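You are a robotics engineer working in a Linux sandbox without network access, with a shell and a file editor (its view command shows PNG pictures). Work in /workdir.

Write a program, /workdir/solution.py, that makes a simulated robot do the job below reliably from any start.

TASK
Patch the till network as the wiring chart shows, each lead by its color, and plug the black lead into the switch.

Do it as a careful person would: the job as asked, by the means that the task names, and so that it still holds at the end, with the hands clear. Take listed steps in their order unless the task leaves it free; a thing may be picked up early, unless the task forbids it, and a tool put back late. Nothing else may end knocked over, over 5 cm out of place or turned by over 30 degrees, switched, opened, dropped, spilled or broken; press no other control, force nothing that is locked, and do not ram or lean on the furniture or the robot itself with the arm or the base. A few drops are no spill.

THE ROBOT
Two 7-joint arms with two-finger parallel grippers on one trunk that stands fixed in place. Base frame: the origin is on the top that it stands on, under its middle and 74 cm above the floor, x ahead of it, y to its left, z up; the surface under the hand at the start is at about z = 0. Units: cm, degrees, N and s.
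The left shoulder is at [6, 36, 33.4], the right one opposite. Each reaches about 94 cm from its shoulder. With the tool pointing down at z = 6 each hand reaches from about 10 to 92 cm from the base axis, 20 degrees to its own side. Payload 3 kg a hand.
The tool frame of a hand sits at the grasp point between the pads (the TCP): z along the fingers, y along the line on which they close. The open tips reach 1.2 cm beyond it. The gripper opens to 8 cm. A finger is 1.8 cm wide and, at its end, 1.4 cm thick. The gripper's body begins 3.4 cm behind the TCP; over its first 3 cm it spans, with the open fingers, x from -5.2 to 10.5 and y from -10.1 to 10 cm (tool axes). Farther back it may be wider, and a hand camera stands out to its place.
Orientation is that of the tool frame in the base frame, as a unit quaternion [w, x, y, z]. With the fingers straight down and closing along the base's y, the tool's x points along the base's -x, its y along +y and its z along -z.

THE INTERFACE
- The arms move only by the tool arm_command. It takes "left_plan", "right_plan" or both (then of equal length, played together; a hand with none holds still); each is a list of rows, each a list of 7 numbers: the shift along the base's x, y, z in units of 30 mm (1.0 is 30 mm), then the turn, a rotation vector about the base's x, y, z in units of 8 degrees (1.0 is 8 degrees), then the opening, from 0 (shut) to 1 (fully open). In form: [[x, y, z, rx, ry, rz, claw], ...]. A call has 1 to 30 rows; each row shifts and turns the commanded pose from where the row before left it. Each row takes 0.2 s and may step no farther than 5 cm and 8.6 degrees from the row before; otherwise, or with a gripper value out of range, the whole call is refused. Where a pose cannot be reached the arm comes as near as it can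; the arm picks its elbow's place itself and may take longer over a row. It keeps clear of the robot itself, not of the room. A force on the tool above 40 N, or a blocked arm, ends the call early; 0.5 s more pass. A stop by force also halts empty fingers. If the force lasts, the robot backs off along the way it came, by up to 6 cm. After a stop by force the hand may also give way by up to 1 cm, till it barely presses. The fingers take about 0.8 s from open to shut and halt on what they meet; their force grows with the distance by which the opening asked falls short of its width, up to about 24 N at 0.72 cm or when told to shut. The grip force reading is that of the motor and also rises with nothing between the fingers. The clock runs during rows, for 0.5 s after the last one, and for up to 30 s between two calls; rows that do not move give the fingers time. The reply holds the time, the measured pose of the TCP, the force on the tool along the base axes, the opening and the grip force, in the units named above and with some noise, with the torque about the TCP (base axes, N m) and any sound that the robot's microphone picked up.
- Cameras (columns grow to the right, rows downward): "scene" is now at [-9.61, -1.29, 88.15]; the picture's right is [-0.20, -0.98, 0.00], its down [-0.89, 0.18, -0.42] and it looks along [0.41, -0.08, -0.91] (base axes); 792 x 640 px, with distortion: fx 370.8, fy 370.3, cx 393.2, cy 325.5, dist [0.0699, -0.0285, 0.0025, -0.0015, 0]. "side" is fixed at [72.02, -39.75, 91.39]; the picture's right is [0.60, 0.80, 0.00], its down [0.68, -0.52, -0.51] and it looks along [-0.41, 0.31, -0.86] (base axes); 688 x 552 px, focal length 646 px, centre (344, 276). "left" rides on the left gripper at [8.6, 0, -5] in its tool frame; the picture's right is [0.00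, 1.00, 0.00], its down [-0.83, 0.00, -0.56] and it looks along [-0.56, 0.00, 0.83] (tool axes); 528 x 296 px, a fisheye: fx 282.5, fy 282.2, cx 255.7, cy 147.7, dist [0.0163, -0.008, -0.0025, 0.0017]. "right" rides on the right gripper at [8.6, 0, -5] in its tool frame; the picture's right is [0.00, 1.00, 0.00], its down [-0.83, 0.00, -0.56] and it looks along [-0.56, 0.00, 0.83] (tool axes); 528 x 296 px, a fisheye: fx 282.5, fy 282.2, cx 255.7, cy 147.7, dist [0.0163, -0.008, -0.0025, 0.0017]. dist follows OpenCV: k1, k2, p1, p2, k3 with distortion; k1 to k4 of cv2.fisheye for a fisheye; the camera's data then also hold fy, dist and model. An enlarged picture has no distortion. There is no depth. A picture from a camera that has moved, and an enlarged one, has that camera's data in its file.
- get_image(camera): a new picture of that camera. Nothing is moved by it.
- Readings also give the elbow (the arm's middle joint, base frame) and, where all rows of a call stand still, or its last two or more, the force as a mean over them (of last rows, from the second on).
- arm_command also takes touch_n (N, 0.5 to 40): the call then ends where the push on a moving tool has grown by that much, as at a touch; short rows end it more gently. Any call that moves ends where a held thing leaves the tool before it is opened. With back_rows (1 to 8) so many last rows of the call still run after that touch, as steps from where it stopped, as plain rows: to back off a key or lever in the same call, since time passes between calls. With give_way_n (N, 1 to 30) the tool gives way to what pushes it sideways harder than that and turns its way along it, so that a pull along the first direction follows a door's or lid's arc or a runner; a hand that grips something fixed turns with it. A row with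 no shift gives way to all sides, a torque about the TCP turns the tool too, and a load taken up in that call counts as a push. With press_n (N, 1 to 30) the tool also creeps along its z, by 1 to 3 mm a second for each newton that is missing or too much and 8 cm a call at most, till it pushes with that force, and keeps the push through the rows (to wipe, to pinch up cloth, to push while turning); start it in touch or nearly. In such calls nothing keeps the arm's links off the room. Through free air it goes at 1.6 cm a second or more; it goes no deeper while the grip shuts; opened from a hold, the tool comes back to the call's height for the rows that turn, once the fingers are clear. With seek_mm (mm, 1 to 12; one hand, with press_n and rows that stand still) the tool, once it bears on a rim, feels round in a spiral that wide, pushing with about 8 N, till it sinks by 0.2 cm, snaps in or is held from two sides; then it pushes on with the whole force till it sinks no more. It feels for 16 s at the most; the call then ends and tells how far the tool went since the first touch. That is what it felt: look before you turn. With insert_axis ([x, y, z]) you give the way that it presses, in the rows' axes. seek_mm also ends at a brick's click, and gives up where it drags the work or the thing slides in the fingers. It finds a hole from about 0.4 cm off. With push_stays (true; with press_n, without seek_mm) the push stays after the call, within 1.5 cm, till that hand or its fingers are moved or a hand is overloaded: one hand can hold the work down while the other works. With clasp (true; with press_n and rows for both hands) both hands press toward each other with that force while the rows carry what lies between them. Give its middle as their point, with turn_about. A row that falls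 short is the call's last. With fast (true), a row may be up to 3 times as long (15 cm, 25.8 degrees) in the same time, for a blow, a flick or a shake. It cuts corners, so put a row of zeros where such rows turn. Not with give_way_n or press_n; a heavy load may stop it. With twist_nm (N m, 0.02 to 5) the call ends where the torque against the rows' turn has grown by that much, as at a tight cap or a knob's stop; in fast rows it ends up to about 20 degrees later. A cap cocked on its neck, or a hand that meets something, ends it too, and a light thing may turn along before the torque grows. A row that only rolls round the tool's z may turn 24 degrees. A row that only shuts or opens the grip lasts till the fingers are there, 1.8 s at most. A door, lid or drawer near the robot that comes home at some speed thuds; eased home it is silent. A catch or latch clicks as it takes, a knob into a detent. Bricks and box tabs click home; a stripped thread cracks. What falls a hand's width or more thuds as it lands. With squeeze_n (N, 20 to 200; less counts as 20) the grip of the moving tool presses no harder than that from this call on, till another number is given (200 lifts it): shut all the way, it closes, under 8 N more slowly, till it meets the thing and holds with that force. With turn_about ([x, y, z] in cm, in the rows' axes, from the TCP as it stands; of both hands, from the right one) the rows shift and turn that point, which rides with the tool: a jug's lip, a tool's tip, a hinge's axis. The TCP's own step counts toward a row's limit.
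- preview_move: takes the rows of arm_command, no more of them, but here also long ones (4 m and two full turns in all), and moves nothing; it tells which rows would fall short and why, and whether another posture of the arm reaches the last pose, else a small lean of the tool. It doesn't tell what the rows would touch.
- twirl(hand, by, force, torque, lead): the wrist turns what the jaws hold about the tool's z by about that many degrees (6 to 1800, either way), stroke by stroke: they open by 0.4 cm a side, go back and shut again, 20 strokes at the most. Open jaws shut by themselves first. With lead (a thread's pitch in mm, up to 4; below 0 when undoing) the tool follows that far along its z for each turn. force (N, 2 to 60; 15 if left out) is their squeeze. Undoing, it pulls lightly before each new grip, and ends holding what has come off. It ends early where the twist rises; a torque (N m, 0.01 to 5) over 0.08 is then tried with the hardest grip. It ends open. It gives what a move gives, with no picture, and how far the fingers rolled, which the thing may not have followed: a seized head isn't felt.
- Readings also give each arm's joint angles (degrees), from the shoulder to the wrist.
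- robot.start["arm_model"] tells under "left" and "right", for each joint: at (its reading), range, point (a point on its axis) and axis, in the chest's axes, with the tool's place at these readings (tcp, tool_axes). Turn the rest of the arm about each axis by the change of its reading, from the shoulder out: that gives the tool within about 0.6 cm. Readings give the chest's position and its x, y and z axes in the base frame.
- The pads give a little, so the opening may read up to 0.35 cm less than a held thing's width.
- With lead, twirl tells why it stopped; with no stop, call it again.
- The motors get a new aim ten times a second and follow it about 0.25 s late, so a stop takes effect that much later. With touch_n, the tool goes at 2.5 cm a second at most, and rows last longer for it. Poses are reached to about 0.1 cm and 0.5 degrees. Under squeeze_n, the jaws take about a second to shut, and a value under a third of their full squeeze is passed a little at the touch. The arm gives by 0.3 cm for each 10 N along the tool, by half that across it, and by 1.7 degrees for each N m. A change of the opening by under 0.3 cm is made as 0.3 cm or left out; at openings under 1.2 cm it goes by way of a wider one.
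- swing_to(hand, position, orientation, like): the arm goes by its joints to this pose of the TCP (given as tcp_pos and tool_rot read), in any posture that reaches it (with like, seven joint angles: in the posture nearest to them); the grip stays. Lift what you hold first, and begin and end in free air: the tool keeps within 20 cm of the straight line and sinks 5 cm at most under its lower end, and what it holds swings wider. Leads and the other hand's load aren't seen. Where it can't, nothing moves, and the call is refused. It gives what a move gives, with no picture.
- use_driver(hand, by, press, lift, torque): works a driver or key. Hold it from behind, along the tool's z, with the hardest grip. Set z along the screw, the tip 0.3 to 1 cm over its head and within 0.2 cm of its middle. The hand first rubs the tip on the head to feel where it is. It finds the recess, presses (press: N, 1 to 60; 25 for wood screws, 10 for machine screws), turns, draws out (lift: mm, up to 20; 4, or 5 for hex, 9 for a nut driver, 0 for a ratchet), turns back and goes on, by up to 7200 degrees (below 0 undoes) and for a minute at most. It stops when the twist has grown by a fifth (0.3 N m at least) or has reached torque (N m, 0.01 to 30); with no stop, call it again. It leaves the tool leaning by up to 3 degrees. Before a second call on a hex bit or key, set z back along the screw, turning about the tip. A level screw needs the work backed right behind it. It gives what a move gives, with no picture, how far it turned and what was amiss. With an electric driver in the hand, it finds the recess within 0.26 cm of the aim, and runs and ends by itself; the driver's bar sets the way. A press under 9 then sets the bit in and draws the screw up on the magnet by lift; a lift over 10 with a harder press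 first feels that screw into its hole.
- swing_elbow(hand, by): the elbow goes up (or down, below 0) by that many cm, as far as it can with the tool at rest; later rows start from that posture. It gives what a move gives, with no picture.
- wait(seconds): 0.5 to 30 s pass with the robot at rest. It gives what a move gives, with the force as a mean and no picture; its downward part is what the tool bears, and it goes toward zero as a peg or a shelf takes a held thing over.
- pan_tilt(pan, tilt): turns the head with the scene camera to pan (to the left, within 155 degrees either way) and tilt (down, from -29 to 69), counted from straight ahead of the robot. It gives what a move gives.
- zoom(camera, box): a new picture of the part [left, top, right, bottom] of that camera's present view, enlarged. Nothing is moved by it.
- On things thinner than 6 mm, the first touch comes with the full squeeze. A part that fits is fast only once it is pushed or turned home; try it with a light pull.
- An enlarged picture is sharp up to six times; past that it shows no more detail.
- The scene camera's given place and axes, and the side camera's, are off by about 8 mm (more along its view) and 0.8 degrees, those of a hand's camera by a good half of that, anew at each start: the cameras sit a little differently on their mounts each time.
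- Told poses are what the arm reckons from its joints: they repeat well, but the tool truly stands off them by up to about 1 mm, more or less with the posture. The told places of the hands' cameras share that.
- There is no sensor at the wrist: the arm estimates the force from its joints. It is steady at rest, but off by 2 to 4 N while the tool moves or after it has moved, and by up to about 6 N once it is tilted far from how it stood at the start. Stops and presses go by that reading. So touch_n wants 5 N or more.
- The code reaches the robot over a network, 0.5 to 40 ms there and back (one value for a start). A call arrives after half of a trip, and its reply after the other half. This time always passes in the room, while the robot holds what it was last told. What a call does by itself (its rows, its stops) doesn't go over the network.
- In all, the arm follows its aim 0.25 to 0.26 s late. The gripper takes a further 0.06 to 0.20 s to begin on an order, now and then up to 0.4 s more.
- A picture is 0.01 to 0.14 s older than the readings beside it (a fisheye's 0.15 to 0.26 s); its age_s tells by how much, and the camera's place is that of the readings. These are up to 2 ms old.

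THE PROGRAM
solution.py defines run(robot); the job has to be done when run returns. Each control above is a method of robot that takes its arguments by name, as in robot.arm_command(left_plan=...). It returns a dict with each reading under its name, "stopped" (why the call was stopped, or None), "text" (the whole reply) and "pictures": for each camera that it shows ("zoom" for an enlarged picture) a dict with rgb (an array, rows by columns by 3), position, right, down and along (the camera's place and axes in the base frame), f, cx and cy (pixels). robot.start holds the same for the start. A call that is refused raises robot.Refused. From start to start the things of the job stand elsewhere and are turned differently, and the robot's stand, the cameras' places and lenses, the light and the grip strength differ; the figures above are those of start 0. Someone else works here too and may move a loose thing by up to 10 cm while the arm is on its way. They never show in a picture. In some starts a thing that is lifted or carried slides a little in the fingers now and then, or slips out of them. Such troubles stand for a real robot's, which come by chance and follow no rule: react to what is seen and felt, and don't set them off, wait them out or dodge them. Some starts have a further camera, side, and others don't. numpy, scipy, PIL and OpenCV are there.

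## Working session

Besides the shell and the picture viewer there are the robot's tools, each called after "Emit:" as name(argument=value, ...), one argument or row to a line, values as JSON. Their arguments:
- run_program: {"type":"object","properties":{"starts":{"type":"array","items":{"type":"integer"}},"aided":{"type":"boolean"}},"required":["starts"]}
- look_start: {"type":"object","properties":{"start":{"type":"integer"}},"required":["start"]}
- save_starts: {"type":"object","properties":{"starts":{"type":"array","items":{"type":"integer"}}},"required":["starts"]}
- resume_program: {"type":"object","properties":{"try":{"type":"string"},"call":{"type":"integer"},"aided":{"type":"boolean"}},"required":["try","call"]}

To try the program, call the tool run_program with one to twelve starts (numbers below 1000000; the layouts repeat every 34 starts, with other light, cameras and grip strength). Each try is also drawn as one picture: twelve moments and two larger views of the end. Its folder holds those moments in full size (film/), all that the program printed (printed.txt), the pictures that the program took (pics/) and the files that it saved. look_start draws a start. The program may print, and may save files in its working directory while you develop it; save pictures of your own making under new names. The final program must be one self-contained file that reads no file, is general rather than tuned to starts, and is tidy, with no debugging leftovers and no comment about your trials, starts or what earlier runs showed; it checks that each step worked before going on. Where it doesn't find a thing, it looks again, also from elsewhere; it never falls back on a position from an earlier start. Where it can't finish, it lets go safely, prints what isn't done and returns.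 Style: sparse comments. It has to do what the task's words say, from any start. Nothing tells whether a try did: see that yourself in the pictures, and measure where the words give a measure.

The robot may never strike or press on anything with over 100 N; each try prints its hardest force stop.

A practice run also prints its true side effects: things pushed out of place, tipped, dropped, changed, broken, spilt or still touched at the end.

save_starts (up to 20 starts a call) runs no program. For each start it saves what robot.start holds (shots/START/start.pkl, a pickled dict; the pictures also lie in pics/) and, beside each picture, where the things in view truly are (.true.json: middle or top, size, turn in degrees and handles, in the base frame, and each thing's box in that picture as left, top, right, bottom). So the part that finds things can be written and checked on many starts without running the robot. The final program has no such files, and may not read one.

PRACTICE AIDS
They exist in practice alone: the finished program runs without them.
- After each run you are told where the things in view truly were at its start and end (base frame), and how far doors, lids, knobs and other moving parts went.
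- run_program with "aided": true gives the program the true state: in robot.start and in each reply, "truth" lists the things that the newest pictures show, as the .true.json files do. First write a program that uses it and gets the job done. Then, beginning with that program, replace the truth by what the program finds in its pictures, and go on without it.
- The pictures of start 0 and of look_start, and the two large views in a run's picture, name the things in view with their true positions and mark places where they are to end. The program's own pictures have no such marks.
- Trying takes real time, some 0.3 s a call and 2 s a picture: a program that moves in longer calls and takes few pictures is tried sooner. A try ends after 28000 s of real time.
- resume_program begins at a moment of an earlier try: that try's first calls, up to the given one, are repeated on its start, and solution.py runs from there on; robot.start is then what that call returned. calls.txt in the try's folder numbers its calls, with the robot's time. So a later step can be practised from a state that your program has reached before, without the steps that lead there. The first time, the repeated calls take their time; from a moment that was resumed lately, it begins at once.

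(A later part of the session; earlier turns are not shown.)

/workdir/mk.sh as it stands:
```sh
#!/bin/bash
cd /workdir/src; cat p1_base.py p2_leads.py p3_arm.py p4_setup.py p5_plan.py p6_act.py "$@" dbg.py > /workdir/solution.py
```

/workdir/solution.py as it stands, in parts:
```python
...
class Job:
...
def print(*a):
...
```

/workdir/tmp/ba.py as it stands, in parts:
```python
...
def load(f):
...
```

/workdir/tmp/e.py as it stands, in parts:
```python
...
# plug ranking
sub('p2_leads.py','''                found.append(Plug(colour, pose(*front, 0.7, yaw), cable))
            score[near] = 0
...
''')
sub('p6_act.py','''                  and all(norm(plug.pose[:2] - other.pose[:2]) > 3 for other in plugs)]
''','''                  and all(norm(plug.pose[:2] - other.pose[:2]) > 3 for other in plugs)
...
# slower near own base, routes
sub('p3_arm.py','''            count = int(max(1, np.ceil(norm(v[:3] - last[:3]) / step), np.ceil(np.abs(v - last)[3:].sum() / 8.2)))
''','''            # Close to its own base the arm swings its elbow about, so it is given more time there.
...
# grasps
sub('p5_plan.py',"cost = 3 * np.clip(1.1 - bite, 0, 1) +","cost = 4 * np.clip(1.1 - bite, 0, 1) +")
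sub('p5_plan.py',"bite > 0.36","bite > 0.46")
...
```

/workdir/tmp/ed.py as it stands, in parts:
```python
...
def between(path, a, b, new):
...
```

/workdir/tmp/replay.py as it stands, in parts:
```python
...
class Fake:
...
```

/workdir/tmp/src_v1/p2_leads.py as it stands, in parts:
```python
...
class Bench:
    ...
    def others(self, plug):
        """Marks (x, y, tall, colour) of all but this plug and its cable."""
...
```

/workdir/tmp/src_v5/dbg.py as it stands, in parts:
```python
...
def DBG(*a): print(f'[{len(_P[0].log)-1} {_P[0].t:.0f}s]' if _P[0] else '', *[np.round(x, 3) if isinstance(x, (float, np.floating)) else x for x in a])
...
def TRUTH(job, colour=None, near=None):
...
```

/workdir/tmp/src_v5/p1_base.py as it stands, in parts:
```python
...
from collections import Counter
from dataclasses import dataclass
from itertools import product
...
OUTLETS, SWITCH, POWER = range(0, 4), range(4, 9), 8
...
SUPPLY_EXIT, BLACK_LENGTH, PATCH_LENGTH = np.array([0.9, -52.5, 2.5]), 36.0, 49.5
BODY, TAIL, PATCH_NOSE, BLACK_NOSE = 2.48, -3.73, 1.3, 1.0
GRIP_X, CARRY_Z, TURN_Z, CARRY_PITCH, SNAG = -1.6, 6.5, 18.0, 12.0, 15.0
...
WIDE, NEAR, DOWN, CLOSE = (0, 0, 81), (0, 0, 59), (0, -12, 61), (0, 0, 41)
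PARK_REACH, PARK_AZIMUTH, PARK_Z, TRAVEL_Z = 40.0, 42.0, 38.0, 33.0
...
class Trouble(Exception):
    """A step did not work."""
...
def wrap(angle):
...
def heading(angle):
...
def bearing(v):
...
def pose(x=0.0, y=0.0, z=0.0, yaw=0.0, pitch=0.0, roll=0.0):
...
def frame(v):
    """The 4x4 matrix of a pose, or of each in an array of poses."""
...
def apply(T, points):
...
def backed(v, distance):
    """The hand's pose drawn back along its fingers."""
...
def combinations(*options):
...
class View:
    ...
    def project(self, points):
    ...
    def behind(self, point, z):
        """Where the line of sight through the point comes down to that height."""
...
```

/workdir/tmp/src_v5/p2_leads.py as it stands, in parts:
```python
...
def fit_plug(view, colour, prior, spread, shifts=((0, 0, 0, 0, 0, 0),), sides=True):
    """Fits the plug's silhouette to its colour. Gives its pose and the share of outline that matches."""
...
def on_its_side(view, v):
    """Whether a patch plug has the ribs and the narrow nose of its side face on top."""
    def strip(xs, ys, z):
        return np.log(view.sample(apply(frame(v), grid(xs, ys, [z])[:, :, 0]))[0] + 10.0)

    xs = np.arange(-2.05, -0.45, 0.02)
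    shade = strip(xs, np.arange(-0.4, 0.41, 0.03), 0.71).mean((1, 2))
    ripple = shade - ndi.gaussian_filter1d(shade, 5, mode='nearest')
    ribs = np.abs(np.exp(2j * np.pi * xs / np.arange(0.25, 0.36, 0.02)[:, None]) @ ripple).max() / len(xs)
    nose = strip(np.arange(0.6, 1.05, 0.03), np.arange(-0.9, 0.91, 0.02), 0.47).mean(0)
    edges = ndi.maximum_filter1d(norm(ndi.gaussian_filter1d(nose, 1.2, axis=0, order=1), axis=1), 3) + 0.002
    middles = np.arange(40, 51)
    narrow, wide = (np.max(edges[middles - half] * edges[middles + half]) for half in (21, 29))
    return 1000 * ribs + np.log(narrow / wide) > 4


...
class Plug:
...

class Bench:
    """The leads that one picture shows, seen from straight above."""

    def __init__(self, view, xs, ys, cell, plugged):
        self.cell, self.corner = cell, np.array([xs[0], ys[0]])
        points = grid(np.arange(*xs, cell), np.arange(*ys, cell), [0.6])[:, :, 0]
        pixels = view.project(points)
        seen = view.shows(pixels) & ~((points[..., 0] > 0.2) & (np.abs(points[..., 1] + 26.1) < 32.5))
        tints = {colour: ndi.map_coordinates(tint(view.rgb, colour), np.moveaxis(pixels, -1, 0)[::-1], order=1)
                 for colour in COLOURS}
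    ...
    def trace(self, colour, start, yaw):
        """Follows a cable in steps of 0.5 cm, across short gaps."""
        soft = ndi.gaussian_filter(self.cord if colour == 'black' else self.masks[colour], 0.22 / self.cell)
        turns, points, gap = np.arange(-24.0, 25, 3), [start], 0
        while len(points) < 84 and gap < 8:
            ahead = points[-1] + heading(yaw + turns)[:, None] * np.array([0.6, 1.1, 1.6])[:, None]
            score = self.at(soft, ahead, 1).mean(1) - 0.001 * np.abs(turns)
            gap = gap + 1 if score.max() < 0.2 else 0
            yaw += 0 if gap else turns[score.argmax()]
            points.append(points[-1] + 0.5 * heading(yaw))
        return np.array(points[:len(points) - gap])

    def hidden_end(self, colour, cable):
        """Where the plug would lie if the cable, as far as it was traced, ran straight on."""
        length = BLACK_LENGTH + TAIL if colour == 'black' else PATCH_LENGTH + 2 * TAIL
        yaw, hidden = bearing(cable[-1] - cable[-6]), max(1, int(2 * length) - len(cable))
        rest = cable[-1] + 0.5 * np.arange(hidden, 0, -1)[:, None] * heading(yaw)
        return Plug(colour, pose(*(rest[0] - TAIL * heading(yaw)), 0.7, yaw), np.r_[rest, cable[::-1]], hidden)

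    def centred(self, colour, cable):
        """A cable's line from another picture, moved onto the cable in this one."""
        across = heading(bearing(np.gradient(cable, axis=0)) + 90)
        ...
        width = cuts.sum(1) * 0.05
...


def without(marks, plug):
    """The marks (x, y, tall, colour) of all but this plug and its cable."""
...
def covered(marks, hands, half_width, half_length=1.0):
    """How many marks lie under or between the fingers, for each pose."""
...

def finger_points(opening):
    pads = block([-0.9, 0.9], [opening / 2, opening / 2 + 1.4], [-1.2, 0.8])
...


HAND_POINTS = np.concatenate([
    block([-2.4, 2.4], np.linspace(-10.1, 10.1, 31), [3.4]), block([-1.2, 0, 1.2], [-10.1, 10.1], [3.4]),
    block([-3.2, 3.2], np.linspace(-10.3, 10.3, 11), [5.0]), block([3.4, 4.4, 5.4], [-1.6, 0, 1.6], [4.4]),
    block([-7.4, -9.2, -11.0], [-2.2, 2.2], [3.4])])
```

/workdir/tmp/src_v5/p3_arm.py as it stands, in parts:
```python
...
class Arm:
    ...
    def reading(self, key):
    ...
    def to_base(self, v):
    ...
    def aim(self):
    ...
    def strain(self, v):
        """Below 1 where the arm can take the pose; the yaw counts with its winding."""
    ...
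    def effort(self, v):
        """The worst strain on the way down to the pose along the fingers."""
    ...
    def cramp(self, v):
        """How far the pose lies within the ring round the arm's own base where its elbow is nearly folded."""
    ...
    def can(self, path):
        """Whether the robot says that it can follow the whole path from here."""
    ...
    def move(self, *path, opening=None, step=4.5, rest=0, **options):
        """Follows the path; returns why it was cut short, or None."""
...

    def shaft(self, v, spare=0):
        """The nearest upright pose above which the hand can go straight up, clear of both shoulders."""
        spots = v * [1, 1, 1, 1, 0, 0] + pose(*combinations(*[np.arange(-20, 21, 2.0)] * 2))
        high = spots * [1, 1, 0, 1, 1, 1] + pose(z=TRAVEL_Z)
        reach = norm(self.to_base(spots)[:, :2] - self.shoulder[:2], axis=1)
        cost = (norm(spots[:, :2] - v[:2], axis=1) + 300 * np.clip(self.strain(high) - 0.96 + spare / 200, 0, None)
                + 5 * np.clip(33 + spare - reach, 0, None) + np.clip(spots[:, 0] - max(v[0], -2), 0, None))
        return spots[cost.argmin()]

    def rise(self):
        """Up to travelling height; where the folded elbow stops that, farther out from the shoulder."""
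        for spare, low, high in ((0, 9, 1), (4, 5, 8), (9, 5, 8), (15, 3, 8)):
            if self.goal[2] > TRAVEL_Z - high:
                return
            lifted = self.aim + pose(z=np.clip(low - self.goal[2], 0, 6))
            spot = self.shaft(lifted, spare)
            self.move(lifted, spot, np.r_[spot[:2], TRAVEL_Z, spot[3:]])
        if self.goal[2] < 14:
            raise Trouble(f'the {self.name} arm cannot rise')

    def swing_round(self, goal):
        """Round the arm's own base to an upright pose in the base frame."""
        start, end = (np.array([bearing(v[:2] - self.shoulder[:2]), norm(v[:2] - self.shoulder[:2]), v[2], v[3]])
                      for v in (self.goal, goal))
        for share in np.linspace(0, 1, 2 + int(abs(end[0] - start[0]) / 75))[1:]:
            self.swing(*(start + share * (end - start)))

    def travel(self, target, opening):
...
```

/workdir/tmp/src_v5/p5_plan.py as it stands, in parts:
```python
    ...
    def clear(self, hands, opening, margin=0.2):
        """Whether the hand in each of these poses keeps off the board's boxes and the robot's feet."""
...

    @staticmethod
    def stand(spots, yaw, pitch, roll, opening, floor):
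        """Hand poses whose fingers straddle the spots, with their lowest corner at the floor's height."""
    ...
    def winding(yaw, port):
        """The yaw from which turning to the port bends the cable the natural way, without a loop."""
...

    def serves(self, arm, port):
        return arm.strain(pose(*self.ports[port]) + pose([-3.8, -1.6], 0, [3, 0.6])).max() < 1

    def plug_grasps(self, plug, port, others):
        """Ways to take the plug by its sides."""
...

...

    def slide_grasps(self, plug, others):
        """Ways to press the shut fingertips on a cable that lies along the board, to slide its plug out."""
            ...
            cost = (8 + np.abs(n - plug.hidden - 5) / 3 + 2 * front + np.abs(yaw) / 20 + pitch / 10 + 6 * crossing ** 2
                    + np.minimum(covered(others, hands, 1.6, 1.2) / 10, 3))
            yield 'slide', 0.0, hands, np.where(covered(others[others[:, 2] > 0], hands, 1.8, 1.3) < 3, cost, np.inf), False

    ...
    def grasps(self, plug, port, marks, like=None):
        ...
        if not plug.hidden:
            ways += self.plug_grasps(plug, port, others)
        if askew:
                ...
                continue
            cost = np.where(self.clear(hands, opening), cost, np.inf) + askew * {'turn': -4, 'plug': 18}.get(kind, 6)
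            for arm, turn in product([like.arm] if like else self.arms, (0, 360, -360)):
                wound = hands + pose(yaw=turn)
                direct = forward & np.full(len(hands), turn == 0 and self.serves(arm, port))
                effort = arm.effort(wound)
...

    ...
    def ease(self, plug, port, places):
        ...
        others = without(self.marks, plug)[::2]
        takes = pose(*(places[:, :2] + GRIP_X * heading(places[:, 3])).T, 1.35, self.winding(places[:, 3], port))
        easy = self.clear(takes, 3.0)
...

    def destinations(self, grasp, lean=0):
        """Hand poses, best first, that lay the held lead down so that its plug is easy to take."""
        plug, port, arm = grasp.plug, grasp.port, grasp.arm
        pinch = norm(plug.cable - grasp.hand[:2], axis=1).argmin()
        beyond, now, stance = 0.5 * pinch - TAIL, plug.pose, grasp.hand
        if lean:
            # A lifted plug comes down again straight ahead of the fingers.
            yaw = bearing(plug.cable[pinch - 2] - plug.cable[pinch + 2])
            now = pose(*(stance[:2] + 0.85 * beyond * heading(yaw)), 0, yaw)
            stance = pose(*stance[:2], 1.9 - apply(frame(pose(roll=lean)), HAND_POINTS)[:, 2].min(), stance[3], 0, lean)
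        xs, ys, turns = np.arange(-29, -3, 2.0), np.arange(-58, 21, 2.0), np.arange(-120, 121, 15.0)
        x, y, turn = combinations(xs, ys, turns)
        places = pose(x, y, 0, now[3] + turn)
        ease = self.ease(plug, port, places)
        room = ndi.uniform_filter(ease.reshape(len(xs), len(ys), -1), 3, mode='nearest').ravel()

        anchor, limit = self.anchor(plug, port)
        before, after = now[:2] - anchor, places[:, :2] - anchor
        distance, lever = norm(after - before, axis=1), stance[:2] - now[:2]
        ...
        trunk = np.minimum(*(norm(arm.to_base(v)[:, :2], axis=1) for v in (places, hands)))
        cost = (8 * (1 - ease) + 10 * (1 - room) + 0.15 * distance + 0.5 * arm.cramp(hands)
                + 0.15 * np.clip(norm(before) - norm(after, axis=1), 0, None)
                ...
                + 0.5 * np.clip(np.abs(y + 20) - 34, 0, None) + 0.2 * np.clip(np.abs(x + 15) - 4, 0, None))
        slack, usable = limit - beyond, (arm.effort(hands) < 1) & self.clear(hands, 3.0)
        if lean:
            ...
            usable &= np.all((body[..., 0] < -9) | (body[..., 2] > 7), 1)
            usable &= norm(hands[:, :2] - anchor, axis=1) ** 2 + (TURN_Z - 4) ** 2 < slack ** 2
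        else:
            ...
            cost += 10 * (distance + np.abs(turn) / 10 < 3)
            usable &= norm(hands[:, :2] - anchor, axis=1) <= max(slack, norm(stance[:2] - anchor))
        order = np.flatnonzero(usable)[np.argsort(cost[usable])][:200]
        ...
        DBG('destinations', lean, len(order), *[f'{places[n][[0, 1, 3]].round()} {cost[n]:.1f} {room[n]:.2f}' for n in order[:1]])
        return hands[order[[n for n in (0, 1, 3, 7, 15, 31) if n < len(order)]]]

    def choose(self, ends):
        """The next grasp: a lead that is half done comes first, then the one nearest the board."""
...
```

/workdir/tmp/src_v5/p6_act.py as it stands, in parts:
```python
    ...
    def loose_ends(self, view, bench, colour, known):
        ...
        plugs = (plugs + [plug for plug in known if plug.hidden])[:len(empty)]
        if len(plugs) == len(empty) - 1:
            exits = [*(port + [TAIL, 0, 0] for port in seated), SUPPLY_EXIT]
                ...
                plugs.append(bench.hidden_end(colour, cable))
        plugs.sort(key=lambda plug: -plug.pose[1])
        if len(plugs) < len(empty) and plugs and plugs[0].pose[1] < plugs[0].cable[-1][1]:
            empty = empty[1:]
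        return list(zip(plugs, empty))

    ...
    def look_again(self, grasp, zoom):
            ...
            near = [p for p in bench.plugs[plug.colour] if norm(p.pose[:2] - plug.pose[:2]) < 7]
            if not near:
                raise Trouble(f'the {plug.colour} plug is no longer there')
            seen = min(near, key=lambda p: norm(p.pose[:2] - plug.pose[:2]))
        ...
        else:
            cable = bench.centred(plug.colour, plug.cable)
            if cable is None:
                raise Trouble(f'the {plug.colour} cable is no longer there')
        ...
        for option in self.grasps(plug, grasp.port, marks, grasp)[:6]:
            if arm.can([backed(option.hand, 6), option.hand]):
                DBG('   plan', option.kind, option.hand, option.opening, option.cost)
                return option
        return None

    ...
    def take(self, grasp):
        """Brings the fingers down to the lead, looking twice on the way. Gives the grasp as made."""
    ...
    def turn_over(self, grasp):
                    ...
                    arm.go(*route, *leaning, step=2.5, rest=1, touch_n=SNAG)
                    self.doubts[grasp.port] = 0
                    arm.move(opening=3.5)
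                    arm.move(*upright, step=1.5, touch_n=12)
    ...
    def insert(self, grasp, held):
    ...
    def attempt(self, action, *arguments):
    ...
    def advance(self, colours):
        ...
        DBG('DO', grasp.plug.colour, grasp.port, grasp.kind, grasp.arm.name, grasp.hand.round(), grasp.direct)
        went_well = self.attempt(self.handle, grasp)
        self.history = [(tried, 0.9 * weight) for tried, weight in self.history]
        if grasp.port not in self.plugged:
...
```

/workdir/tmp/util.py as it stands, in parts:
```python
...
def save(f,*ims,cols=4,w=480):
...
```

View /workdir/tmp/a.png

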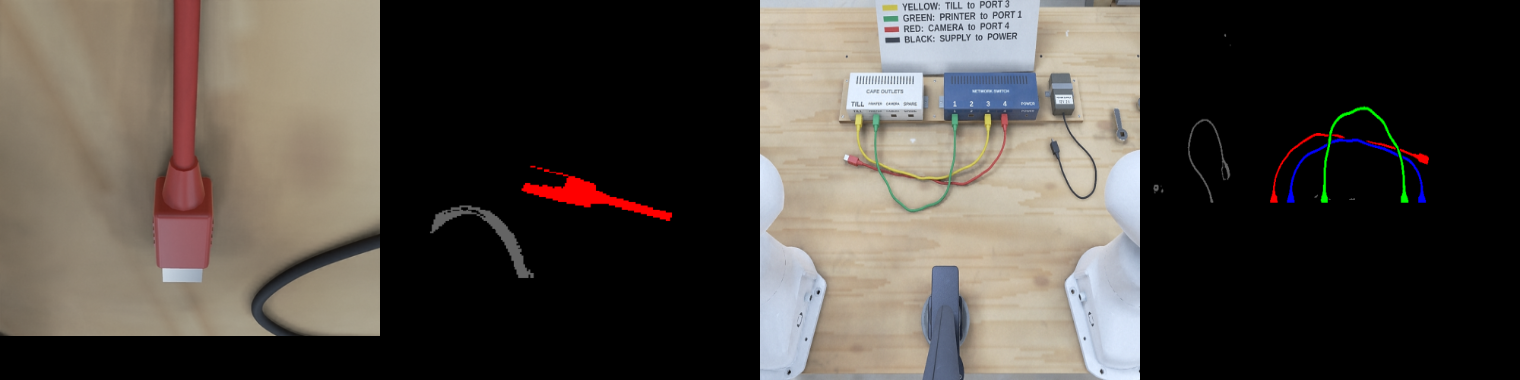

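```bash
cd /workdir && cat > tmp/e1.py <<'E'
import sys; sys.path.insert(0,'tmp'); from ed import *
between('p3_arm.py', '    def shaft(self', '    def swing_round', '''    def shaft(self, v, spare=0):
        """The nearest upright pose above which the hand can go straight up, clear of the robot and the chart."""
        x, y, turn = combinations(*[np.arange(-20, 21, 2.0)] * 2, [0, 20, -20, 45, -45, 90, -90])
        spots = v * [1, 1, 1, 1, 0, 0] + pose(x, y, 0, turn)
        high = spots * [1, 1, 0, 1, 1, 1] + pose(z=TRAVEL_Z)
        reach, trunk = (norm(self.to_base(spots)[:, :2] - middle, axis=1) for middle in (self.shoulder[:2], 0))
        cost = (np.hypot(x, y) + np.abs(turn) / 8 + 300 * np.clip(self.strain(high) - 0.96 + spare / 200, 0, None)
                + 5 * np.clip(33 + spare - reach, 0, None) + 3 * np.clip(min(20, norm(self.to_base(v)[:2])) - trunk, 0, None)
                + np.clip(spots[:, 0] - max(v[0], -2), 0, None) + 9 * np.clip(spots[:, 0] - max(v[0], 2), 0, None))
        return spots[cost.argmin()]

    def rise(self):
        """Up to travelling height: straight, else farther out from the shoulder, else by the joints."""
        for spare, low, high in ((0, 9, 1), (4, 5, 8), (9, 5, 8), (15, 3, 8)):
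            if self.goal[2] > TRAVEL_Z - high:
                return
            if self.goal[2] > 8 and self.reading('joint angles')[5] < -25:
                break
            lifted = self.aim + pose(z=np.clip(low - self.goal[2], 0, 6))
            spot = self.shaft(lifted, spare)
            self.move(lifted, spot, np.r_[spot[:2], TRAVEL_Z, spot[3:]])
        if self.goal[2] < 8:
            self.move(self.aim - pose(np.clip(self.aim[0] + 10, 0, 8)), step=1.5, touch_n=SNAG)
        spot = self.shaft(self.aim, 4)
        self.swing_round(self.to_base(np.r_[spot[:2], TRAVEL_Z, spot[3:]]))

''')
sub('p2_leads.py', '''def finger_points(opening):''', '''def crowding(counts):
    """The cost of so many marks under the fingers."""
    return np.where(counts < 3, 0, 14 + np.minimum(counts / 3, 16))


def finger_points(opening):''')
between('p5_plan.py', '    @staticmethod\n    def winding', '    def serves', '')
between('p5_plan.py', '    def plug_grasps', '    def slide_grasps', '''    def plug_grasps(self, plug, others):
        """Ways to take the plug by its sides."""
        tall = others[others[:, 2] > 0]
        for grip, opening in ((GRIP_X, 3.0), (GRIP_X, 2.2), (GRIP_X + 0.5, 2.2)):
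            spot = apply(frame(plug.pose), [grip, 0, 0]) + [0, 0, 0.25]
            level, lift = pose(*spot, plug.pose[3])[None], np.clip(spot[2] - 0.95, 0, 3)
            flip, pitch, roll, floor = combinations([0, 180], [0, 7, 14, -10, -20, -30], [0, 5, -5, 9, -9, 13, -13, 16, -16],
                                                    np.array([0.13, 0.4, 0.65, 0.85]) + lift)
            hands = self.stand(spot, plug.pose[3] + flip, pitch, roll, opening, floor)
            bite = spot[2] + 0.45 - apply(frame(hands), [[0, -0.75, -1.2], [0, 0.75, -1.2]])[..., 2].max(1)
            width = opening / 2 + 1.5
            crowd = covered(others, level, 0.8) + np.where(floor > 0.6, covered(tall, level, width), covered(others, level, width))
            cost = (4 * np.clip(1.1 - bite, 0, 1) + np.abs(roll) / 8 + np.abs(pitch) / 10 + 0.7 * (opening < 3)
                    + 5 * (grip - GRIP_X) + crowding(crowd))
            yield 'plug', opening, hands, np.where(bite > 0.46, cost, np.inf), (flip == 0) & (pitch > -15)

    def cable_grasps(self, kind, plug, others):
        """Ways to pinch the cable: near the plug to move it, or farther back to turn it over."""
        first, best, last = (plug.hidden + 3, plug.hidden + 5, 72) if kind == 'cable' else (14, 24, 42)
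        steps = np.arange(first, min(len(plug.cable) - 3, last), 2)
        if not len(steps):
            return
        spots = np.c_[plug.cable[steps], np.full(len(steps), 0.3)]
        level = pose(*spots.T, bearing(plug.cable[steps - 2] - plug.cable[steps + 2]))
        n, turn, pitch, roll = combinations(np.arange(len(steps)), [0, 15, -15, 180, 195, 165], [0, 12, -12, -25], [0, 5, -5])
        for opening in (2.0, 1.3):
            crowd = crowding(covered(others, level, opening / 2 + 1.6)) + np.minimum(covered(others, level, 3.3, 1.8) / 12, 4)
            hands = self.stand(spots[n], level[n, 3] + turn, pitch, roll, opening, 0.06)
            cost = (6 + np.abs(steps[n] - best) / 7 + crowd[n] + (turn > 90) + (turn % 180 > 0) * 4 / opening
                    + np.abs(pitch) / 8 + np.abs(roll) / 3 + 2 * (opening < 2))
            yield kind, opening, hands, cost, False

''')
sub('p5_plan.py', '''            yield 'slide', 0.0, hands, np.where(covered(others[others[:, 2] > 0], hands, 1.8, 1.3) < 3, cost, np.inf), False''',
 '''            yield 'slide', 0.0, hands, cost + 2 * crowding(covered(others[others[:, 2] > 0], hands, 1.8, 1.3)), False''')
sub('p5_plan.py', 'self.plug_grasps(plug, port, others)', 'self.plug_grasps(plug, others)')
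sub('p5_plan.py', '''            cost = np.where(self.clear(hands, opening), cost, np.inf) + askew * {'turn': -4, 'plug': 18}.get(kind, 6)''',
 '''            cost = np.where(self.clear(hands, opening), cost, np.inf) + askew * {'turn': -4, 'plug': 10}.get(kind, 8)''')
sub('p5_plan.py', 'turn == 0 and self.serves(arm, port))', 'turn == 0 and not askew and self.serves(arm, port))')
sub('p5_plan.py', '1.35, self.winding(places[:, 3], port))', '1.35, places[:, 3])')
between('p5_plan.py', '    def destinations', '        xs, ys, turns', '''    def destinations(self, grasp, lean=0):
        """Hand poses, best first, that lay the held lead down so that its plug is easy to take."""
        plug, port, arm = grasp.plug, grasp.port, grasp.arm
        pinch = norm(plug.cable - grasp.hand[:2], axis=1).argmin()
        beyond, now, stance = 0.5 * pinch - TAIL, plug.pose, grasp.hand
        anchor, limit = self.anchor(plug, port)
        if lean:
            # A lifted plug comes down again straight ahead of the fingers.
            yaw = bearing(plug.cable[pinch - 2] - plug.cable[pinch + 2])
            now = pose(*(stance[:2] + 0.85 * beyond * heading(yaw)), 0, now[3] + wrap(yaw - now[3]))
            stance = pose(*stance[:2], 1.9 - apply(frame(pose(roll=lean)), HAND_POINTS)[:, 2].min(), stance[3], 0, lean)
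        elif beyond > limit / 2:
            return self.pulls(grasp, anchor + [3, 0], plug.cable[pinch - 20])
''')
sub('p5_plan.py', '''        anchor, limit = self.anchor(plug, port)
        before, after''', '''        before, after''')
between('p5_plan.py', '        cost = (8 * (1 - ease)', '        slack, usable', '''        # Slack has to bulge out flat towards the robot, or it rears up into a loop.
        natural = now[3] + wrap(bearing(after) - bearing(before))
        if np.isfinite(limit):
            bulge = np.degrees(np.sqrt(6 * np.clip(1 - norm(after, axis=1) / limit, 0, 1)))
            natural = lie(port) + wrap(bearing(after) - lie(port)) - np.sign(lie(port)) * bulge
        cost = (8 * (1 - ease) + 10 * (1 - room) + 0.15 * distance + 0.5 * arm.cramp(hands)
                + 0.25 * np.clip(norm(before) - norm(after, axis=1), 0, None)
                + 0.02 * np.abs(places[:, 3] - natural) + 0.07 * np.clip(np.abs(places[:, 3] - natural) - 30, 0, None)
                + 0.06 * np.clip(np.abs(places[:, 3]) - 100, 0, None) + 0.6 * np.clip(21 - trunk, 0, None)
                + 0.5 * np.clip(np.abs(y + 20) - 34, 0, None) + 0.2 * np.clip(np.abs(x + 15) - 4, 0, None))
''')
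sub('p5_plan.py', '''        return hands[order[[n for n in (0, 1, 3, 7, 15, 31) if n < len(order)]]]
''', '''        return hands[order[np.isin(np.arange(len(order)), (0, 1, 3, 7, 15, 31))]]

    def pulls(self, grasp, pivot, behind):
        """Hand poses, best first, that swing the cable round its fixed end and so draw the plug after it."""
        arm, stance = grasp.arm, grasp.hand
        turn, share = combinations(np.arange(-120, 121, 10.0), [1, 0.85])
        lever = stance[:2] - pivot
        hands = pose(*(pivot + norm(lever) * share[:, None] * heading(bearing(lever) + turn)).T,
                     stance[2], stance[3] + 0.7 * turn, *stance[4:])
        cost = (arm.cramp(hands) - np.minimum(norm(hands[:, :2] - behind, axis=1), 28) + np.abs(turn) / 30
                + np.clip(hands[:, 0] + 12, 0, None) + 3 * (covered(without(self.marks, grasp.plug), hands, 2.6) > 2))
        usable = np.flatnonzero((arm.effort(hands) < 1) & self.clear(hands, 3.0) & (np.abs(hands[:, 1] + 20) < 38))
        DBG('pulls', hands[usable[np.argsort(cost[usable])][:1]])
        return hands[usable[np.argsort(cost[usable])][:12:2]]
''')
between('p5_plan.py', '                anchor, limit = self.anchor(plug, port)\n                shove', '                DBG(', '''                cost = (grasp.cost + 18 * order.index(plug.colour) + 3 * (port in SWITCH) + 6 * bool(plug.hidden)
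                        + sum(weight for tried, weight in self.history if tried.port == port) / 2)
                anchor, limit = self.anchor(plug, port)
                if np.isinf(limit):
                    # The end that is plugged first shoves the other one along, or drags it under what crosses it.
                    cost += 0.2 * max(PATCH_LENGTH - 8 - norm(self.ports[port][:2] - [8, 0] - anchor), 0)
                    cost -= 7 * (covered(without(self.marks, plug), pose(*plug.cable[:26].T), 0.7, 0.7).max() > 5)
                options.append((cost, grasp))
''')
sub('p2_leads.py', '''class Bench:
''', '''def lie(port):
    """Which way a lead runs along the board towards that port."""
    return 90 if port in OUTLETS or port == POWER else -90


def wound(plug, port):
    """The plug with its yaw so counted that turning it to 0, into the port, leaves no loop in the cable."""
    line = plug.cable[:-8:3] if len(plug.cable) > 60 else plug.cable[:1]
    yaws = np.unwrap(np.r_[plug.pose[3], bearing(-np.diff(line, axis=0))], period=360)
    return replace(plug, pose=plug.pose + pose(yaw=lie(port) + wrap(yaws[-1] - lie(port)) - yaws[-1]))


class Bench:
''')
sub('p1_base.py', 'from dataclasses import dataclass', 'from dataclasses import dataclass, replace')
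sub('p6_act.py', 'return list(zip(plugs, empty))', 'return [(wound(plug, port), port) for plug, port in zip(plugs, empty)]')
between('p6_act.py', "            if not near:\n", "        else:\n            cable = bench.centred", '''            seen = min(near, key=lambda p: norm(p.pose[:2] - plug.pose[:2]), default=plug)
            start = pose(*seen.pose[:3], plug.pose[3] + wrap(seen.pose[3] - plug.pose[3]))
            place, match = fit_plug(view, plug.colour, start, [1, 1, 0.08, 15, 3, 4])
            DBG('   fit', place, round(match, 2), len(near), TRUTH(self, plug.colour, frame(place)))
            if not near and match < 0.5:
                raise Trouble(f'the {plug.colour} plug is no longer there')
            if zoom == CLOSE and grasp.direct and plug.colour != 'black' and match > 0.6 and on_its_side(view, place):
                self.doubts[grasp.port] = 2
                raise Trouble(f'the {plug.colour} plug lies on its side')
            cable = plug.cable if norm(place[:2] - plug.pose[:2]) < 2 else seen.cable
            plug = Plug(plug.colour, place if match > 0.4 else start, np.r_[seen.cable, cable[len(seen.cable):]])
''')
sub('p6_act.py', "and plug.colour != 'black' and match > 0.6 and on_its_side(view, place):", "and plug.colour != 'black' and match > 0.6 and on_its_side(view, place):")
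sub('p6_act.py', '''            if arm.can([backed(option.hand, 6), option.hand]):
                DBG('   plan', option.kind, option.hand, option.opening, option.cost)
                return option''', '''            if option.cost < grasp.cost + 12 and arm.can([backed(option.hand, 6), option.hand]):
                DBG('   plan', option.kind, option.hand, option.opening, option.cost)
                return replace(option, cost=grasp.cost)''')
sub('p2_leads.py', "    return 1000 * ribs + np.log(narrow / wide) > 4", "    return abs(v[5]) < 15 and 1000 * ribs + np.log(narrow / wide) > 4")
sub('p6_act.py', '''                    self.doubts[grasp.port] = 0
''', '''                    for port in self.wiring[plug.colour]:
                        self.doubts[port] = 0
''')
sub('p6_act.py', '''        went_well = self.attempt(self.handle, grasp)
''', '''        self.doubts[grasp.port] = min(self.doubts[grasp.port], 1)
        went_well = self.attempt(self.handle, grasp)
''')
E
python3 tmp/e1.py; grep -n "askew\|doubts" src/p*.py
```

```text
src/p4_setup.py:29:        self.doubts, self.turns = Counter(), Counter()
src/p5_plan.py:87:        others, found, askew = without(marks, plug), [], self.doubts[port] >= 2
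src/p5_plan.py:91:        if askew:
src/p5_plan.py:96:            cost = np.where(self.clear(hands, opening), cost, np.inf) + askew * {'turn': -4, 'plug': 10}.get(kind, 8)
src/p5_plan.py:99:                direct = forward & np.full(len(hands), turn == 0 and not askew and self.serves(arm, port))
src/p6_act.py:80:                self.doubts[grasp.port] = 2
src/p6_act.py:147:            self.doubts[grasp.port] += colour != 'black'
src/p6_act.py:186:                        self.doubts[port] = 0
src/p6_act.py:280:        self.doubts[port] += colour != 'black'
src/p6_act.py:353:        self.doubts[grasp.port] = min(self.doubts[grasp.port], 1)
```

```bash
cd /workdir && python3 - <<'E'
import sys; sys.path.insert(0,'tmp'); from ed import *
sub('p6_act.py', '''        self.doubts[grasp.port] = min(self.doubts[grasp.port], 1)
        went_well = self.attempt(self.handle, grasp)
''', '''        askew = self.doubts[grasp.port] >= 2
        went_well = self.attempt(self.handle, grasp)
        if askew:
            self.doubts[grasp.port] = min(self.doubts[grasp.port], 1)
''')
E
./mk.sh
cat > tmp/lib.py <<'E'
"""lib.py RUN... : stores the job's state at each scene survey in tmp/lib/RUN.pkl"""
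import sys, importlib.util, io, contextlib, os, copy; sys.path.insert(0,'tmp')
from replay import *
os.makedirs('tmp/lib',exist_ok=True)
for run in sys.argv[1:]:
    sp=importlib.util.spec_from_file_location('S',f'runs/{run}/solution.py'); S=importlib.util.module_from_spec(sp); sys.modules['S']=S; sp.loader.exec_module(S)
    out=[]; r=Fake('runs/'+run); I=S.Job.survey
    def survey(j,view,colours,known):
        if not known and r.log[r.i][1].get('camera')=='scene' and not (out and r.i-out[-1]['call']<3):
            out.append(dict(run=run,call=r.i,view=(view.rgb,view.f,view.centre,view.T),colours=list(colours),board=j.board,ports=j.ports,wiring=j.wiring,plugged=set(j.plugged),home=set(j.home),doubts=dict(getattr(j,'doubts',{})),start={k:v for k,v in r.start.items() if k!='pictures'}))
        return I(j,view,colours,known)
    S.Job.survey=survey
    try:
        with contextlib.redirect_stdout(io.StringIO()): S.run(r)
    except End: pass
    pickle.dump((r.start['pictures'],out),open(f'tmp/lib/{run}.pkl','wb')); print(run,len(out),r.i,len(r.log))
E
(python3 tmp/lib.py 024_start{4,5,6,7,9,12} > tmp/l1.txt 2>&1 &  python3 tmp/lib.py 024_start{13,14,15,16,19,29} > tmp/l2.txt 2>&1; wait); cat tmp/l1.txt tmp/l2.txt
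```

```text
024_start4 36 908 909
024_start5 35 493 494
024_start6 8 325 326
024_start7 1 307 308
024_start9 13 381 382
024_start12 19 419 420
024_start13 30 828 829
024_start14 9 309 310
024_start15 11 355 356
024_start16 11 496 497
024_start19 10 396 397
024_start29 27 356 357
```

```bash
cd /workdir && (python3 tmp/lib.py $(ls runs | grep -E '^017_' | head -5) > tmp/l1.txt 2>&1 &  python3 tmp/lib.py $(ls runs | grep -E '^017_' | tail -n +6) > tmp/l2.txt 2>&1; wait); cat tmp/l1.txt tmp/l2.txt | tr '\n' ';'
cat > tmp/st.py <<'E'
"""states(run) yields (state, job, view) built with the current solution"""
import sys, pickle, io, contextlib; sys.path.insert(0,'tmp'); sys.path.insert(0,'.')
import numpy as np, solution as S
class R: pass
def states(run, calls=None):
    pics,out=pickle.load(open(f'tmp/lib/{run}.pkl','rb'))
    for s in out:
        if calls and s['call'] not in calls: continue
        r=R(); r.start=dict(s['start'],pictures=pics); j=S.Job(r)
        j.board,j.ports,j.wiring,j.plugged,j.home=s['board'],s['ports'],s['wiring'],s['plugged'],s['home']; j.doubts.update(s['doubts'])
        yield s,j,S.View(*s['view'])
E
cat > tmp/t_wind.py <<'E'
from st import *
import os
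n=0
for f in sorted(os.listdir('tmp/lib')):
    for s,j,v in states(f[:-4]):
        for p,port in j.survey(v,s['colours'],[]):
            n+=1
            if abs(p.pose[3]-S.lie(port))>180: print(s['run'],s['call'],p.colour,port,p.pose[[0,1,3]].round(),len(p.cable),p.hidden)
print(n)
E
PYTHONPATH=tmp python3 tmp/t_wind.py
```

```text
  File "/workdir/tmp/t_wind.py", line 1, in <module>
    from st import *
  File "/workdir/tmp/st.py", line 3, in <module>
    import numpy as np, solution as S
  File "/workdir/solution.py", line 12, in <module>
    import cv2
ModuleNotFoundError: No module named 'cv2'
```

```bash
cd /workdir && python3 tmp/lib.py 017_start8 2>&1 | tail -1; time python3 tmp/t_wind.py
```

```text
017_start8 12 389 390
017_start18 327 red 2 [-20. -51. 277.] 69 0
024_start13 384 green 1 [ -23.  -13. -216.] 81 0
024_start13 556 green 1 [ -24.  -13. -221.] 84 0
024_start13 603 green 1 [ -19.  -23. -160.] 84 0
920
real	1m48.595s
user	1m47.292s
sys	0m1.376s
```

```bash
cd /workdir && cat > tmp/t_state.py <<'E'
"""t_state.py RUN/CALL ... : draws traces and the chosen grasp with the current solution"""
from st import *
from util import *
import time
ims=[]
for a in sys.argv[1:]:
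    run,c=a.split('/'); pics,out=pickle.load(open(f'tmp/lib/{run}.pkl','rb')); c=min((s['call'] for s in out),key=lambda x:abs(x-int(c)))
    for s,j,v in states(run,[c]):
        print('==',run,c); t=time.time()
        ends=j.survey(v,s['colours'],[]); g=j.choose(ends); im=v.rgb.copy()
        P=lambda xy:np.round(v.project(np.c_[xy,np.full(len(xy),0.6)])).astype(np.int32)
        for p,port in ends:
            cv2.polylines(im,[P(p.cable)],False,(255,0,255),1); cv2.circle(im,tuple(map(int,P(p.pose[None,:2])[0])),4,(255,255,255),1)
        def hand(h,col): cv2.polylines(im,[P(S.apply(S.frame(h*[1,1,1,1,0,0]),[[.9,2.4,0],[.9,-2.4,0],[-.9,-2.4,0],[-3,0,0],[-.9,2.4,0]])[:,:2])],True,col,1)
        if g:
            hand(g.hand,(0,0,255))
            if g.kind!='slide' and not g.direct:
                d=j.destinations(g,66*(g.kind=='turn'))
                if len(d): hand(d[0],(0,255,255))
        print('time',round(time.time()-t,1))
        b=P(np.array([[3,18],[3,-62],[-33,18],[-33,-62]])); x0,y0=np.maximum(b.min(0),0); x1,y1=b.max(0); im=im[y0:y1,x0:x1].copy()
        cv2.putText(im,f'{run[9:]}/{c}',(5,20),0,0.7,(255,255,255),2); ims.append(im)
save('tmp/a.png',*ims,cols=2 if len(ims)<=6 else 3,w=780 if len(ims)<=6 else 520)
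E
python3 tmp/t_state.py 024_start13/317 024_start13/294 017_start18/327 024_start5/145 024_start5/171 024_start29/255 | cut -c1-170
```

```text
== 024_start13 317
    option 0.0 green 1 [-23.89 -29.8  222.73] plug right [-22.71 -28.72   1.33 222.73   0.     0.  ] 3.0 True
time 0.6
== 024_start13 294
    option 8.0 green 1 [-17.68  10.1  111.84] cable right [-12.62  -2.1    1.26 119.34   0.     0.  ] 2.0 False
 destinations 0 200 [-21. -12.  97.] 13.4 1.00
time 1.3
== 017_start18 327
    option 26.6 green 1 [-18.03  -6.09  77.92] cable right [-20.62 -21.04   1.26  79.42   0.     0.  ] 2.0 False
    option 25.8 green 4 [ -28.57  -54.12 -101.54] plug left [ -28.24  -52.49    1.43 -101.54    7.      0.  ] 3.0 True
    option 4.0 red 2 [-19.92 -50.8  276.85] plug left [-20.12 -49.21   1.33 -83.15   0.     0.  ] 3.0 False
 destinations 0 200 [-15. -48. 157.] 7.1 0.97
time 2.2
== 024_start5 145
    option 18.3 green 1 [-20.96  -8.6   92.17] plug right [-20.9  -10.2    1.33  92.17   0.     0.  ] 3.0 True
    option 33.5 green 4 [-19.51 -57.93 -87.2 ] cable left [-20.46 -43.75   1.26 -75.95   0.     0.  ] 2.0 False
    option -1.4 red 2 [-4.38  5.82 75.  ] plug right [-4.92  4.31  1.77 75.    0.   -9.  ] 3.0 True
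    option 3.0 red 7 [-13.01 -41.75 -84.35] plug left [-13.17 -40.15   1.33 -84.35   0.     0.  ] 3.0 True
time 1.9
== 024_start5 171
    option 18.3 green 1 [-20.96  -8.62  92.14] plug right [-20.9  -10.22   1.33  92.14   0.     0.  ] 3.0 True
    option 33.5 green 4 [-19.51 -57.93 -87.2 ] cable left [-20.43 -43.75   1.26 -76.7    0.     0.  ] 2.0 False
    option 13.3 red 2 [-5.23  1.67 67.5 ] slide right [-8.87 -5.69  1.45  0.    0.    0.  ] 0.0 False
time 1.2
== 024_start29 255
    option 6.3 red 2 [-8.61  2.29 74.  ] plug right [-9.03  1.27  1.71 74.    0.   -9.  ] 2.2 True
time 0.4
```

View /workdir/tmp/a.png

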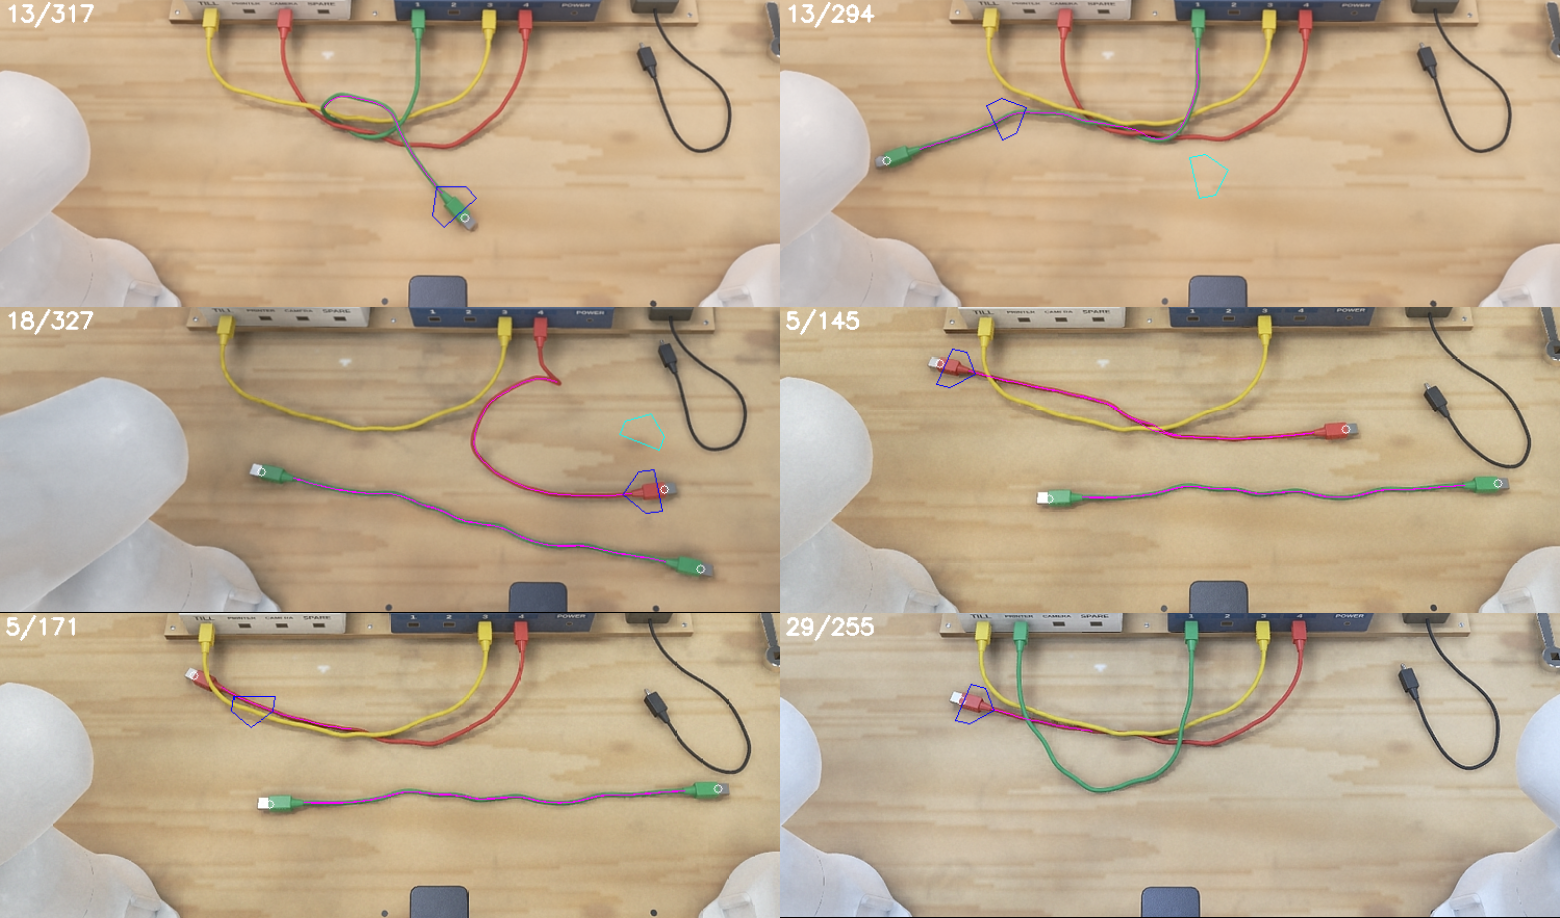

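```bash
cd /workdir && cat > tmp/e2.py <<'E'
import sys; sys.path.insert(0,'tmp'); from ed import *
between('p6_act.py', "        if len(plugs) == len(empty) - 1:", "        plugs.sort(", '''        exits = [port + [TAIL, 0, 0] for port in seated] + [SUPPLY_EXIT] * (colour == 'black')
        traces = [plug.cable for plug in plugs] + [bench.trace(colour, view.behind(spot, 0.6), 180) for spot in exits]
        if len(traces) == 2:
            plugs = [joined(plug, trace) for plug, trace in zip(plugs, traces[::-1])]
        elif traces and len(traces[0]) > 14:
            plugs.append(hidden_end(colour, traces[0]))
''')
between('p2_leads.py', '    def hidden_end', '    def centred', '')
sub('p2_leads.py', '''def lie(port):''', '''def cable_steps(colour):
    return int(2 * (BLACK_LENGTH + TAIL if colour == 'black' else PATCH_LENGTH + 2 * TAIL))


def hidden_end(colour, cable):
    """Where the plug would lie if the cable, as far as it was traced, ran straight on."""
    yaw, hidden = bearing(cable[-1] - cable[-6]), max(1, cable_steps(colour) - len(cable))
    rest = cable[-1] + 0.5 * np.arange(hidden, 0, -1)[:, None] * heading(yaw)
    return Plug(colour, pose(*(rest[0] - TAIL * heading(yaw)), 0.7, yaw), np.r_[rest, cable[::-1]], hidden)


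def joined(plug, trace):
    """The plug with its cable bridged, where that was lost, to the trace from the lead's other end."""
    near = plug.cable[:max(len(plug.cable) - 3, 1)]
    far = trace[:max(min(len(trace) - 3, cable_steps(plug.colour) - len(near) - 10), 0)]
    gap = round(2 * norm(far[-1] - near[-1])) if len(far) else np.inf
    if len(near) + gap + len(far) > cable_steps(plug.colour) + 10:
        return plug
    return replace(plug, cable=np.r_[near, np.linspace(near[-1], far[-1], gap + 1)[1:-1], far[::-1]])


def lie(port):''')
sub('p2_leads.py', 'while len(points) < 84 and gap < 8', 'while len(points) < cable_steps(colour) and gap < 8')
sub('p5_plan.py', "np.minimum(covered(others, hands, 1.6, 1.2) / 10, 3))", "np.minimum(covered(others, hands, 1.6, 1.2) / 10, 6))")
between('p5_plan.py', '        # Slack has to bulge', '                + 0.06 * np.clip(np.abs(places', '''        slack, chord, span = limit - beyond, hands[:, :2] - anchor, norm(stance[:2] - anchor)
        bend = turn - wrap(bearing(after) - bearing(before))
        if np.isfinite(limit):
            # Slack has to bulge out flat towards the robot, or it rears up into a loop.
            bulge = np.degrees(np.sqrt(6 * np.clip(1 - norm(chord, axis=1) / slack, 0, 1)))
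            bend = places[:, 3] - lie(port) - wrap(bearing(chord) - lie(port)) + np.sign(lie(port)) * bulge
        cost = (8 * (1 - ease) + 10 * (1 - room) + 0.15 * distance + 0.5 * arm.cramp(hands)
                + 0.3 * np.clip(span - norm(chord, axis=1), 0, None) + 0.02 * np.abs(bend) + 0.07 * np.clip(np.abs(bend) - 30, 0, None)
''')
sub('p5_plan.py', "        slack, usable = limit - beyond, (arm.effort(hands) < 1) & self.clear(hands, 3.0)", "        usable = (arm.effort(hands) < 1) & self.clear(hands, 3.0)")
sub('p5_plan.py', "norm(hands[:, :2] - anchor, axis=1) ** 2 + (TURN_Z", "norm(chord, axis=1) ** 2 + (TURN_Z")
sub('p5_plan.py', "usable &= norm(hands[:, :2] - anchor, axis=1) <= max(slack, norm(stance[:2] - anchor))", "usable &= norm(chord, axis=1) <= max(slack, span)")
E
python3 tmp/e2.py; ./mk.sh; python3 tmp/t_state.py 024_start13/317 024_start13/294 024_start5/239 024_start4/520 024_start5/171 024_start13/428 | cut -c1-170;  python3 tmp/t_wind.py
```

```text
== 024_start13 317
    option 0.0 green 1 [ -23.89  -29.8  -137.27] plug left [ -22.71  -28.72    1.33 -137.27    0.      0.  ] 3.0 True
time 0.7
== 024_start13 294
    option 8.0 green 1 [-17.68  10.1  111.84] cable right [-12.62  -2.1    1.26 119.34   0.     0.  ] 2.0 False
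 destinations 0 200 [-21. -12.  97.] 9.2 1.00
time 1.3
== 024_start5 239
    option 15.5 red 2 [-5.23  1.67 67.5 ] cable left [  -9.8   -33.9     1.26 -223.5     0.      0.  ] 2.0 False
 pulls [[  -9.8   -33.9     1.26 -223.5     0.      0.  ]]
time 1.0
== 024_start4 520
    option 17.0 green 4 [-10.29 -43.21 -73.52] plug left [-10.74 -41.68   1.33 -73.52   0.     0.  ] 3.0 False
 destinations 0 200 [-13. -42. -89.] 1.0 1.00
time 1.3
== 024_start5 171
    option 18.3 green 1 [-20.96  -8.62  92.14] plug right [-20.9  -10.22   1.33  92.14   0.     0.  ] 3.0 True
    option 33.5 green 4 [-19.51 -57.93 -87.2 ] cable left [-20.43 -43.75   1.26 -76.7    0.     0.  ] 2.0 False
    option 15.4 red 2 [-5.23  1.67 67.5 ] cable left [  -9.78  -33.88    1.26 -224.25    0.      0.  ] 2.0 False
 pulls [[  -9.78  -33.88    1.26 -224.25    0.      0.  ]]
time 1.4
== 024_start13 428
    option 7.4 green 1 [-22.83  -6.56 138.33] turn right [-13.92 -12.4    1.26 156.33   0.     0.  ] 2.0 False
 destinations 66 200 [-17. -10.  66.] 1.8 0.93
time 1.2
017_start18 327 red 2 [-20. -51. 277.] 75 0
024_start13 317 green 1 [ -24.  -30. -137.] 80 0
024_start13 384 green 1 [ -23.  -13. -216.] 81 0
024_start13 396 green 1 [ -25.  -12. -209.] 69 0
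024_start13 455 green 1 [ -21.   -6. -246.] 89 0
024_start13 464 green 1 [ -21.   -6. -246.] 89 0
024_start13 487 green 1 [ -27.  -17. -192.] 75 0
024_start13 499 green 1 [ -27.  -17. -192.] 75 0
024_start13 522 green 1 [ -24.  -10. -228.] 81 0
024_start13 533 green 1 [ -24.   -9. -229.] 91 0
024_start13 556 green 1 [ -24.  -13. -221.] 84 0
024_start13 568 green 1 [ -25.  -12. -216.] 74 0
024_start13 580 green 1 [ -25.  -12. -217.] 76 0
024_start13 603 green 1 [ -19.  -23. -160.] 84 0
024_start13 625 green 1 [ -18.  -28. -167.] 84 0
920
```

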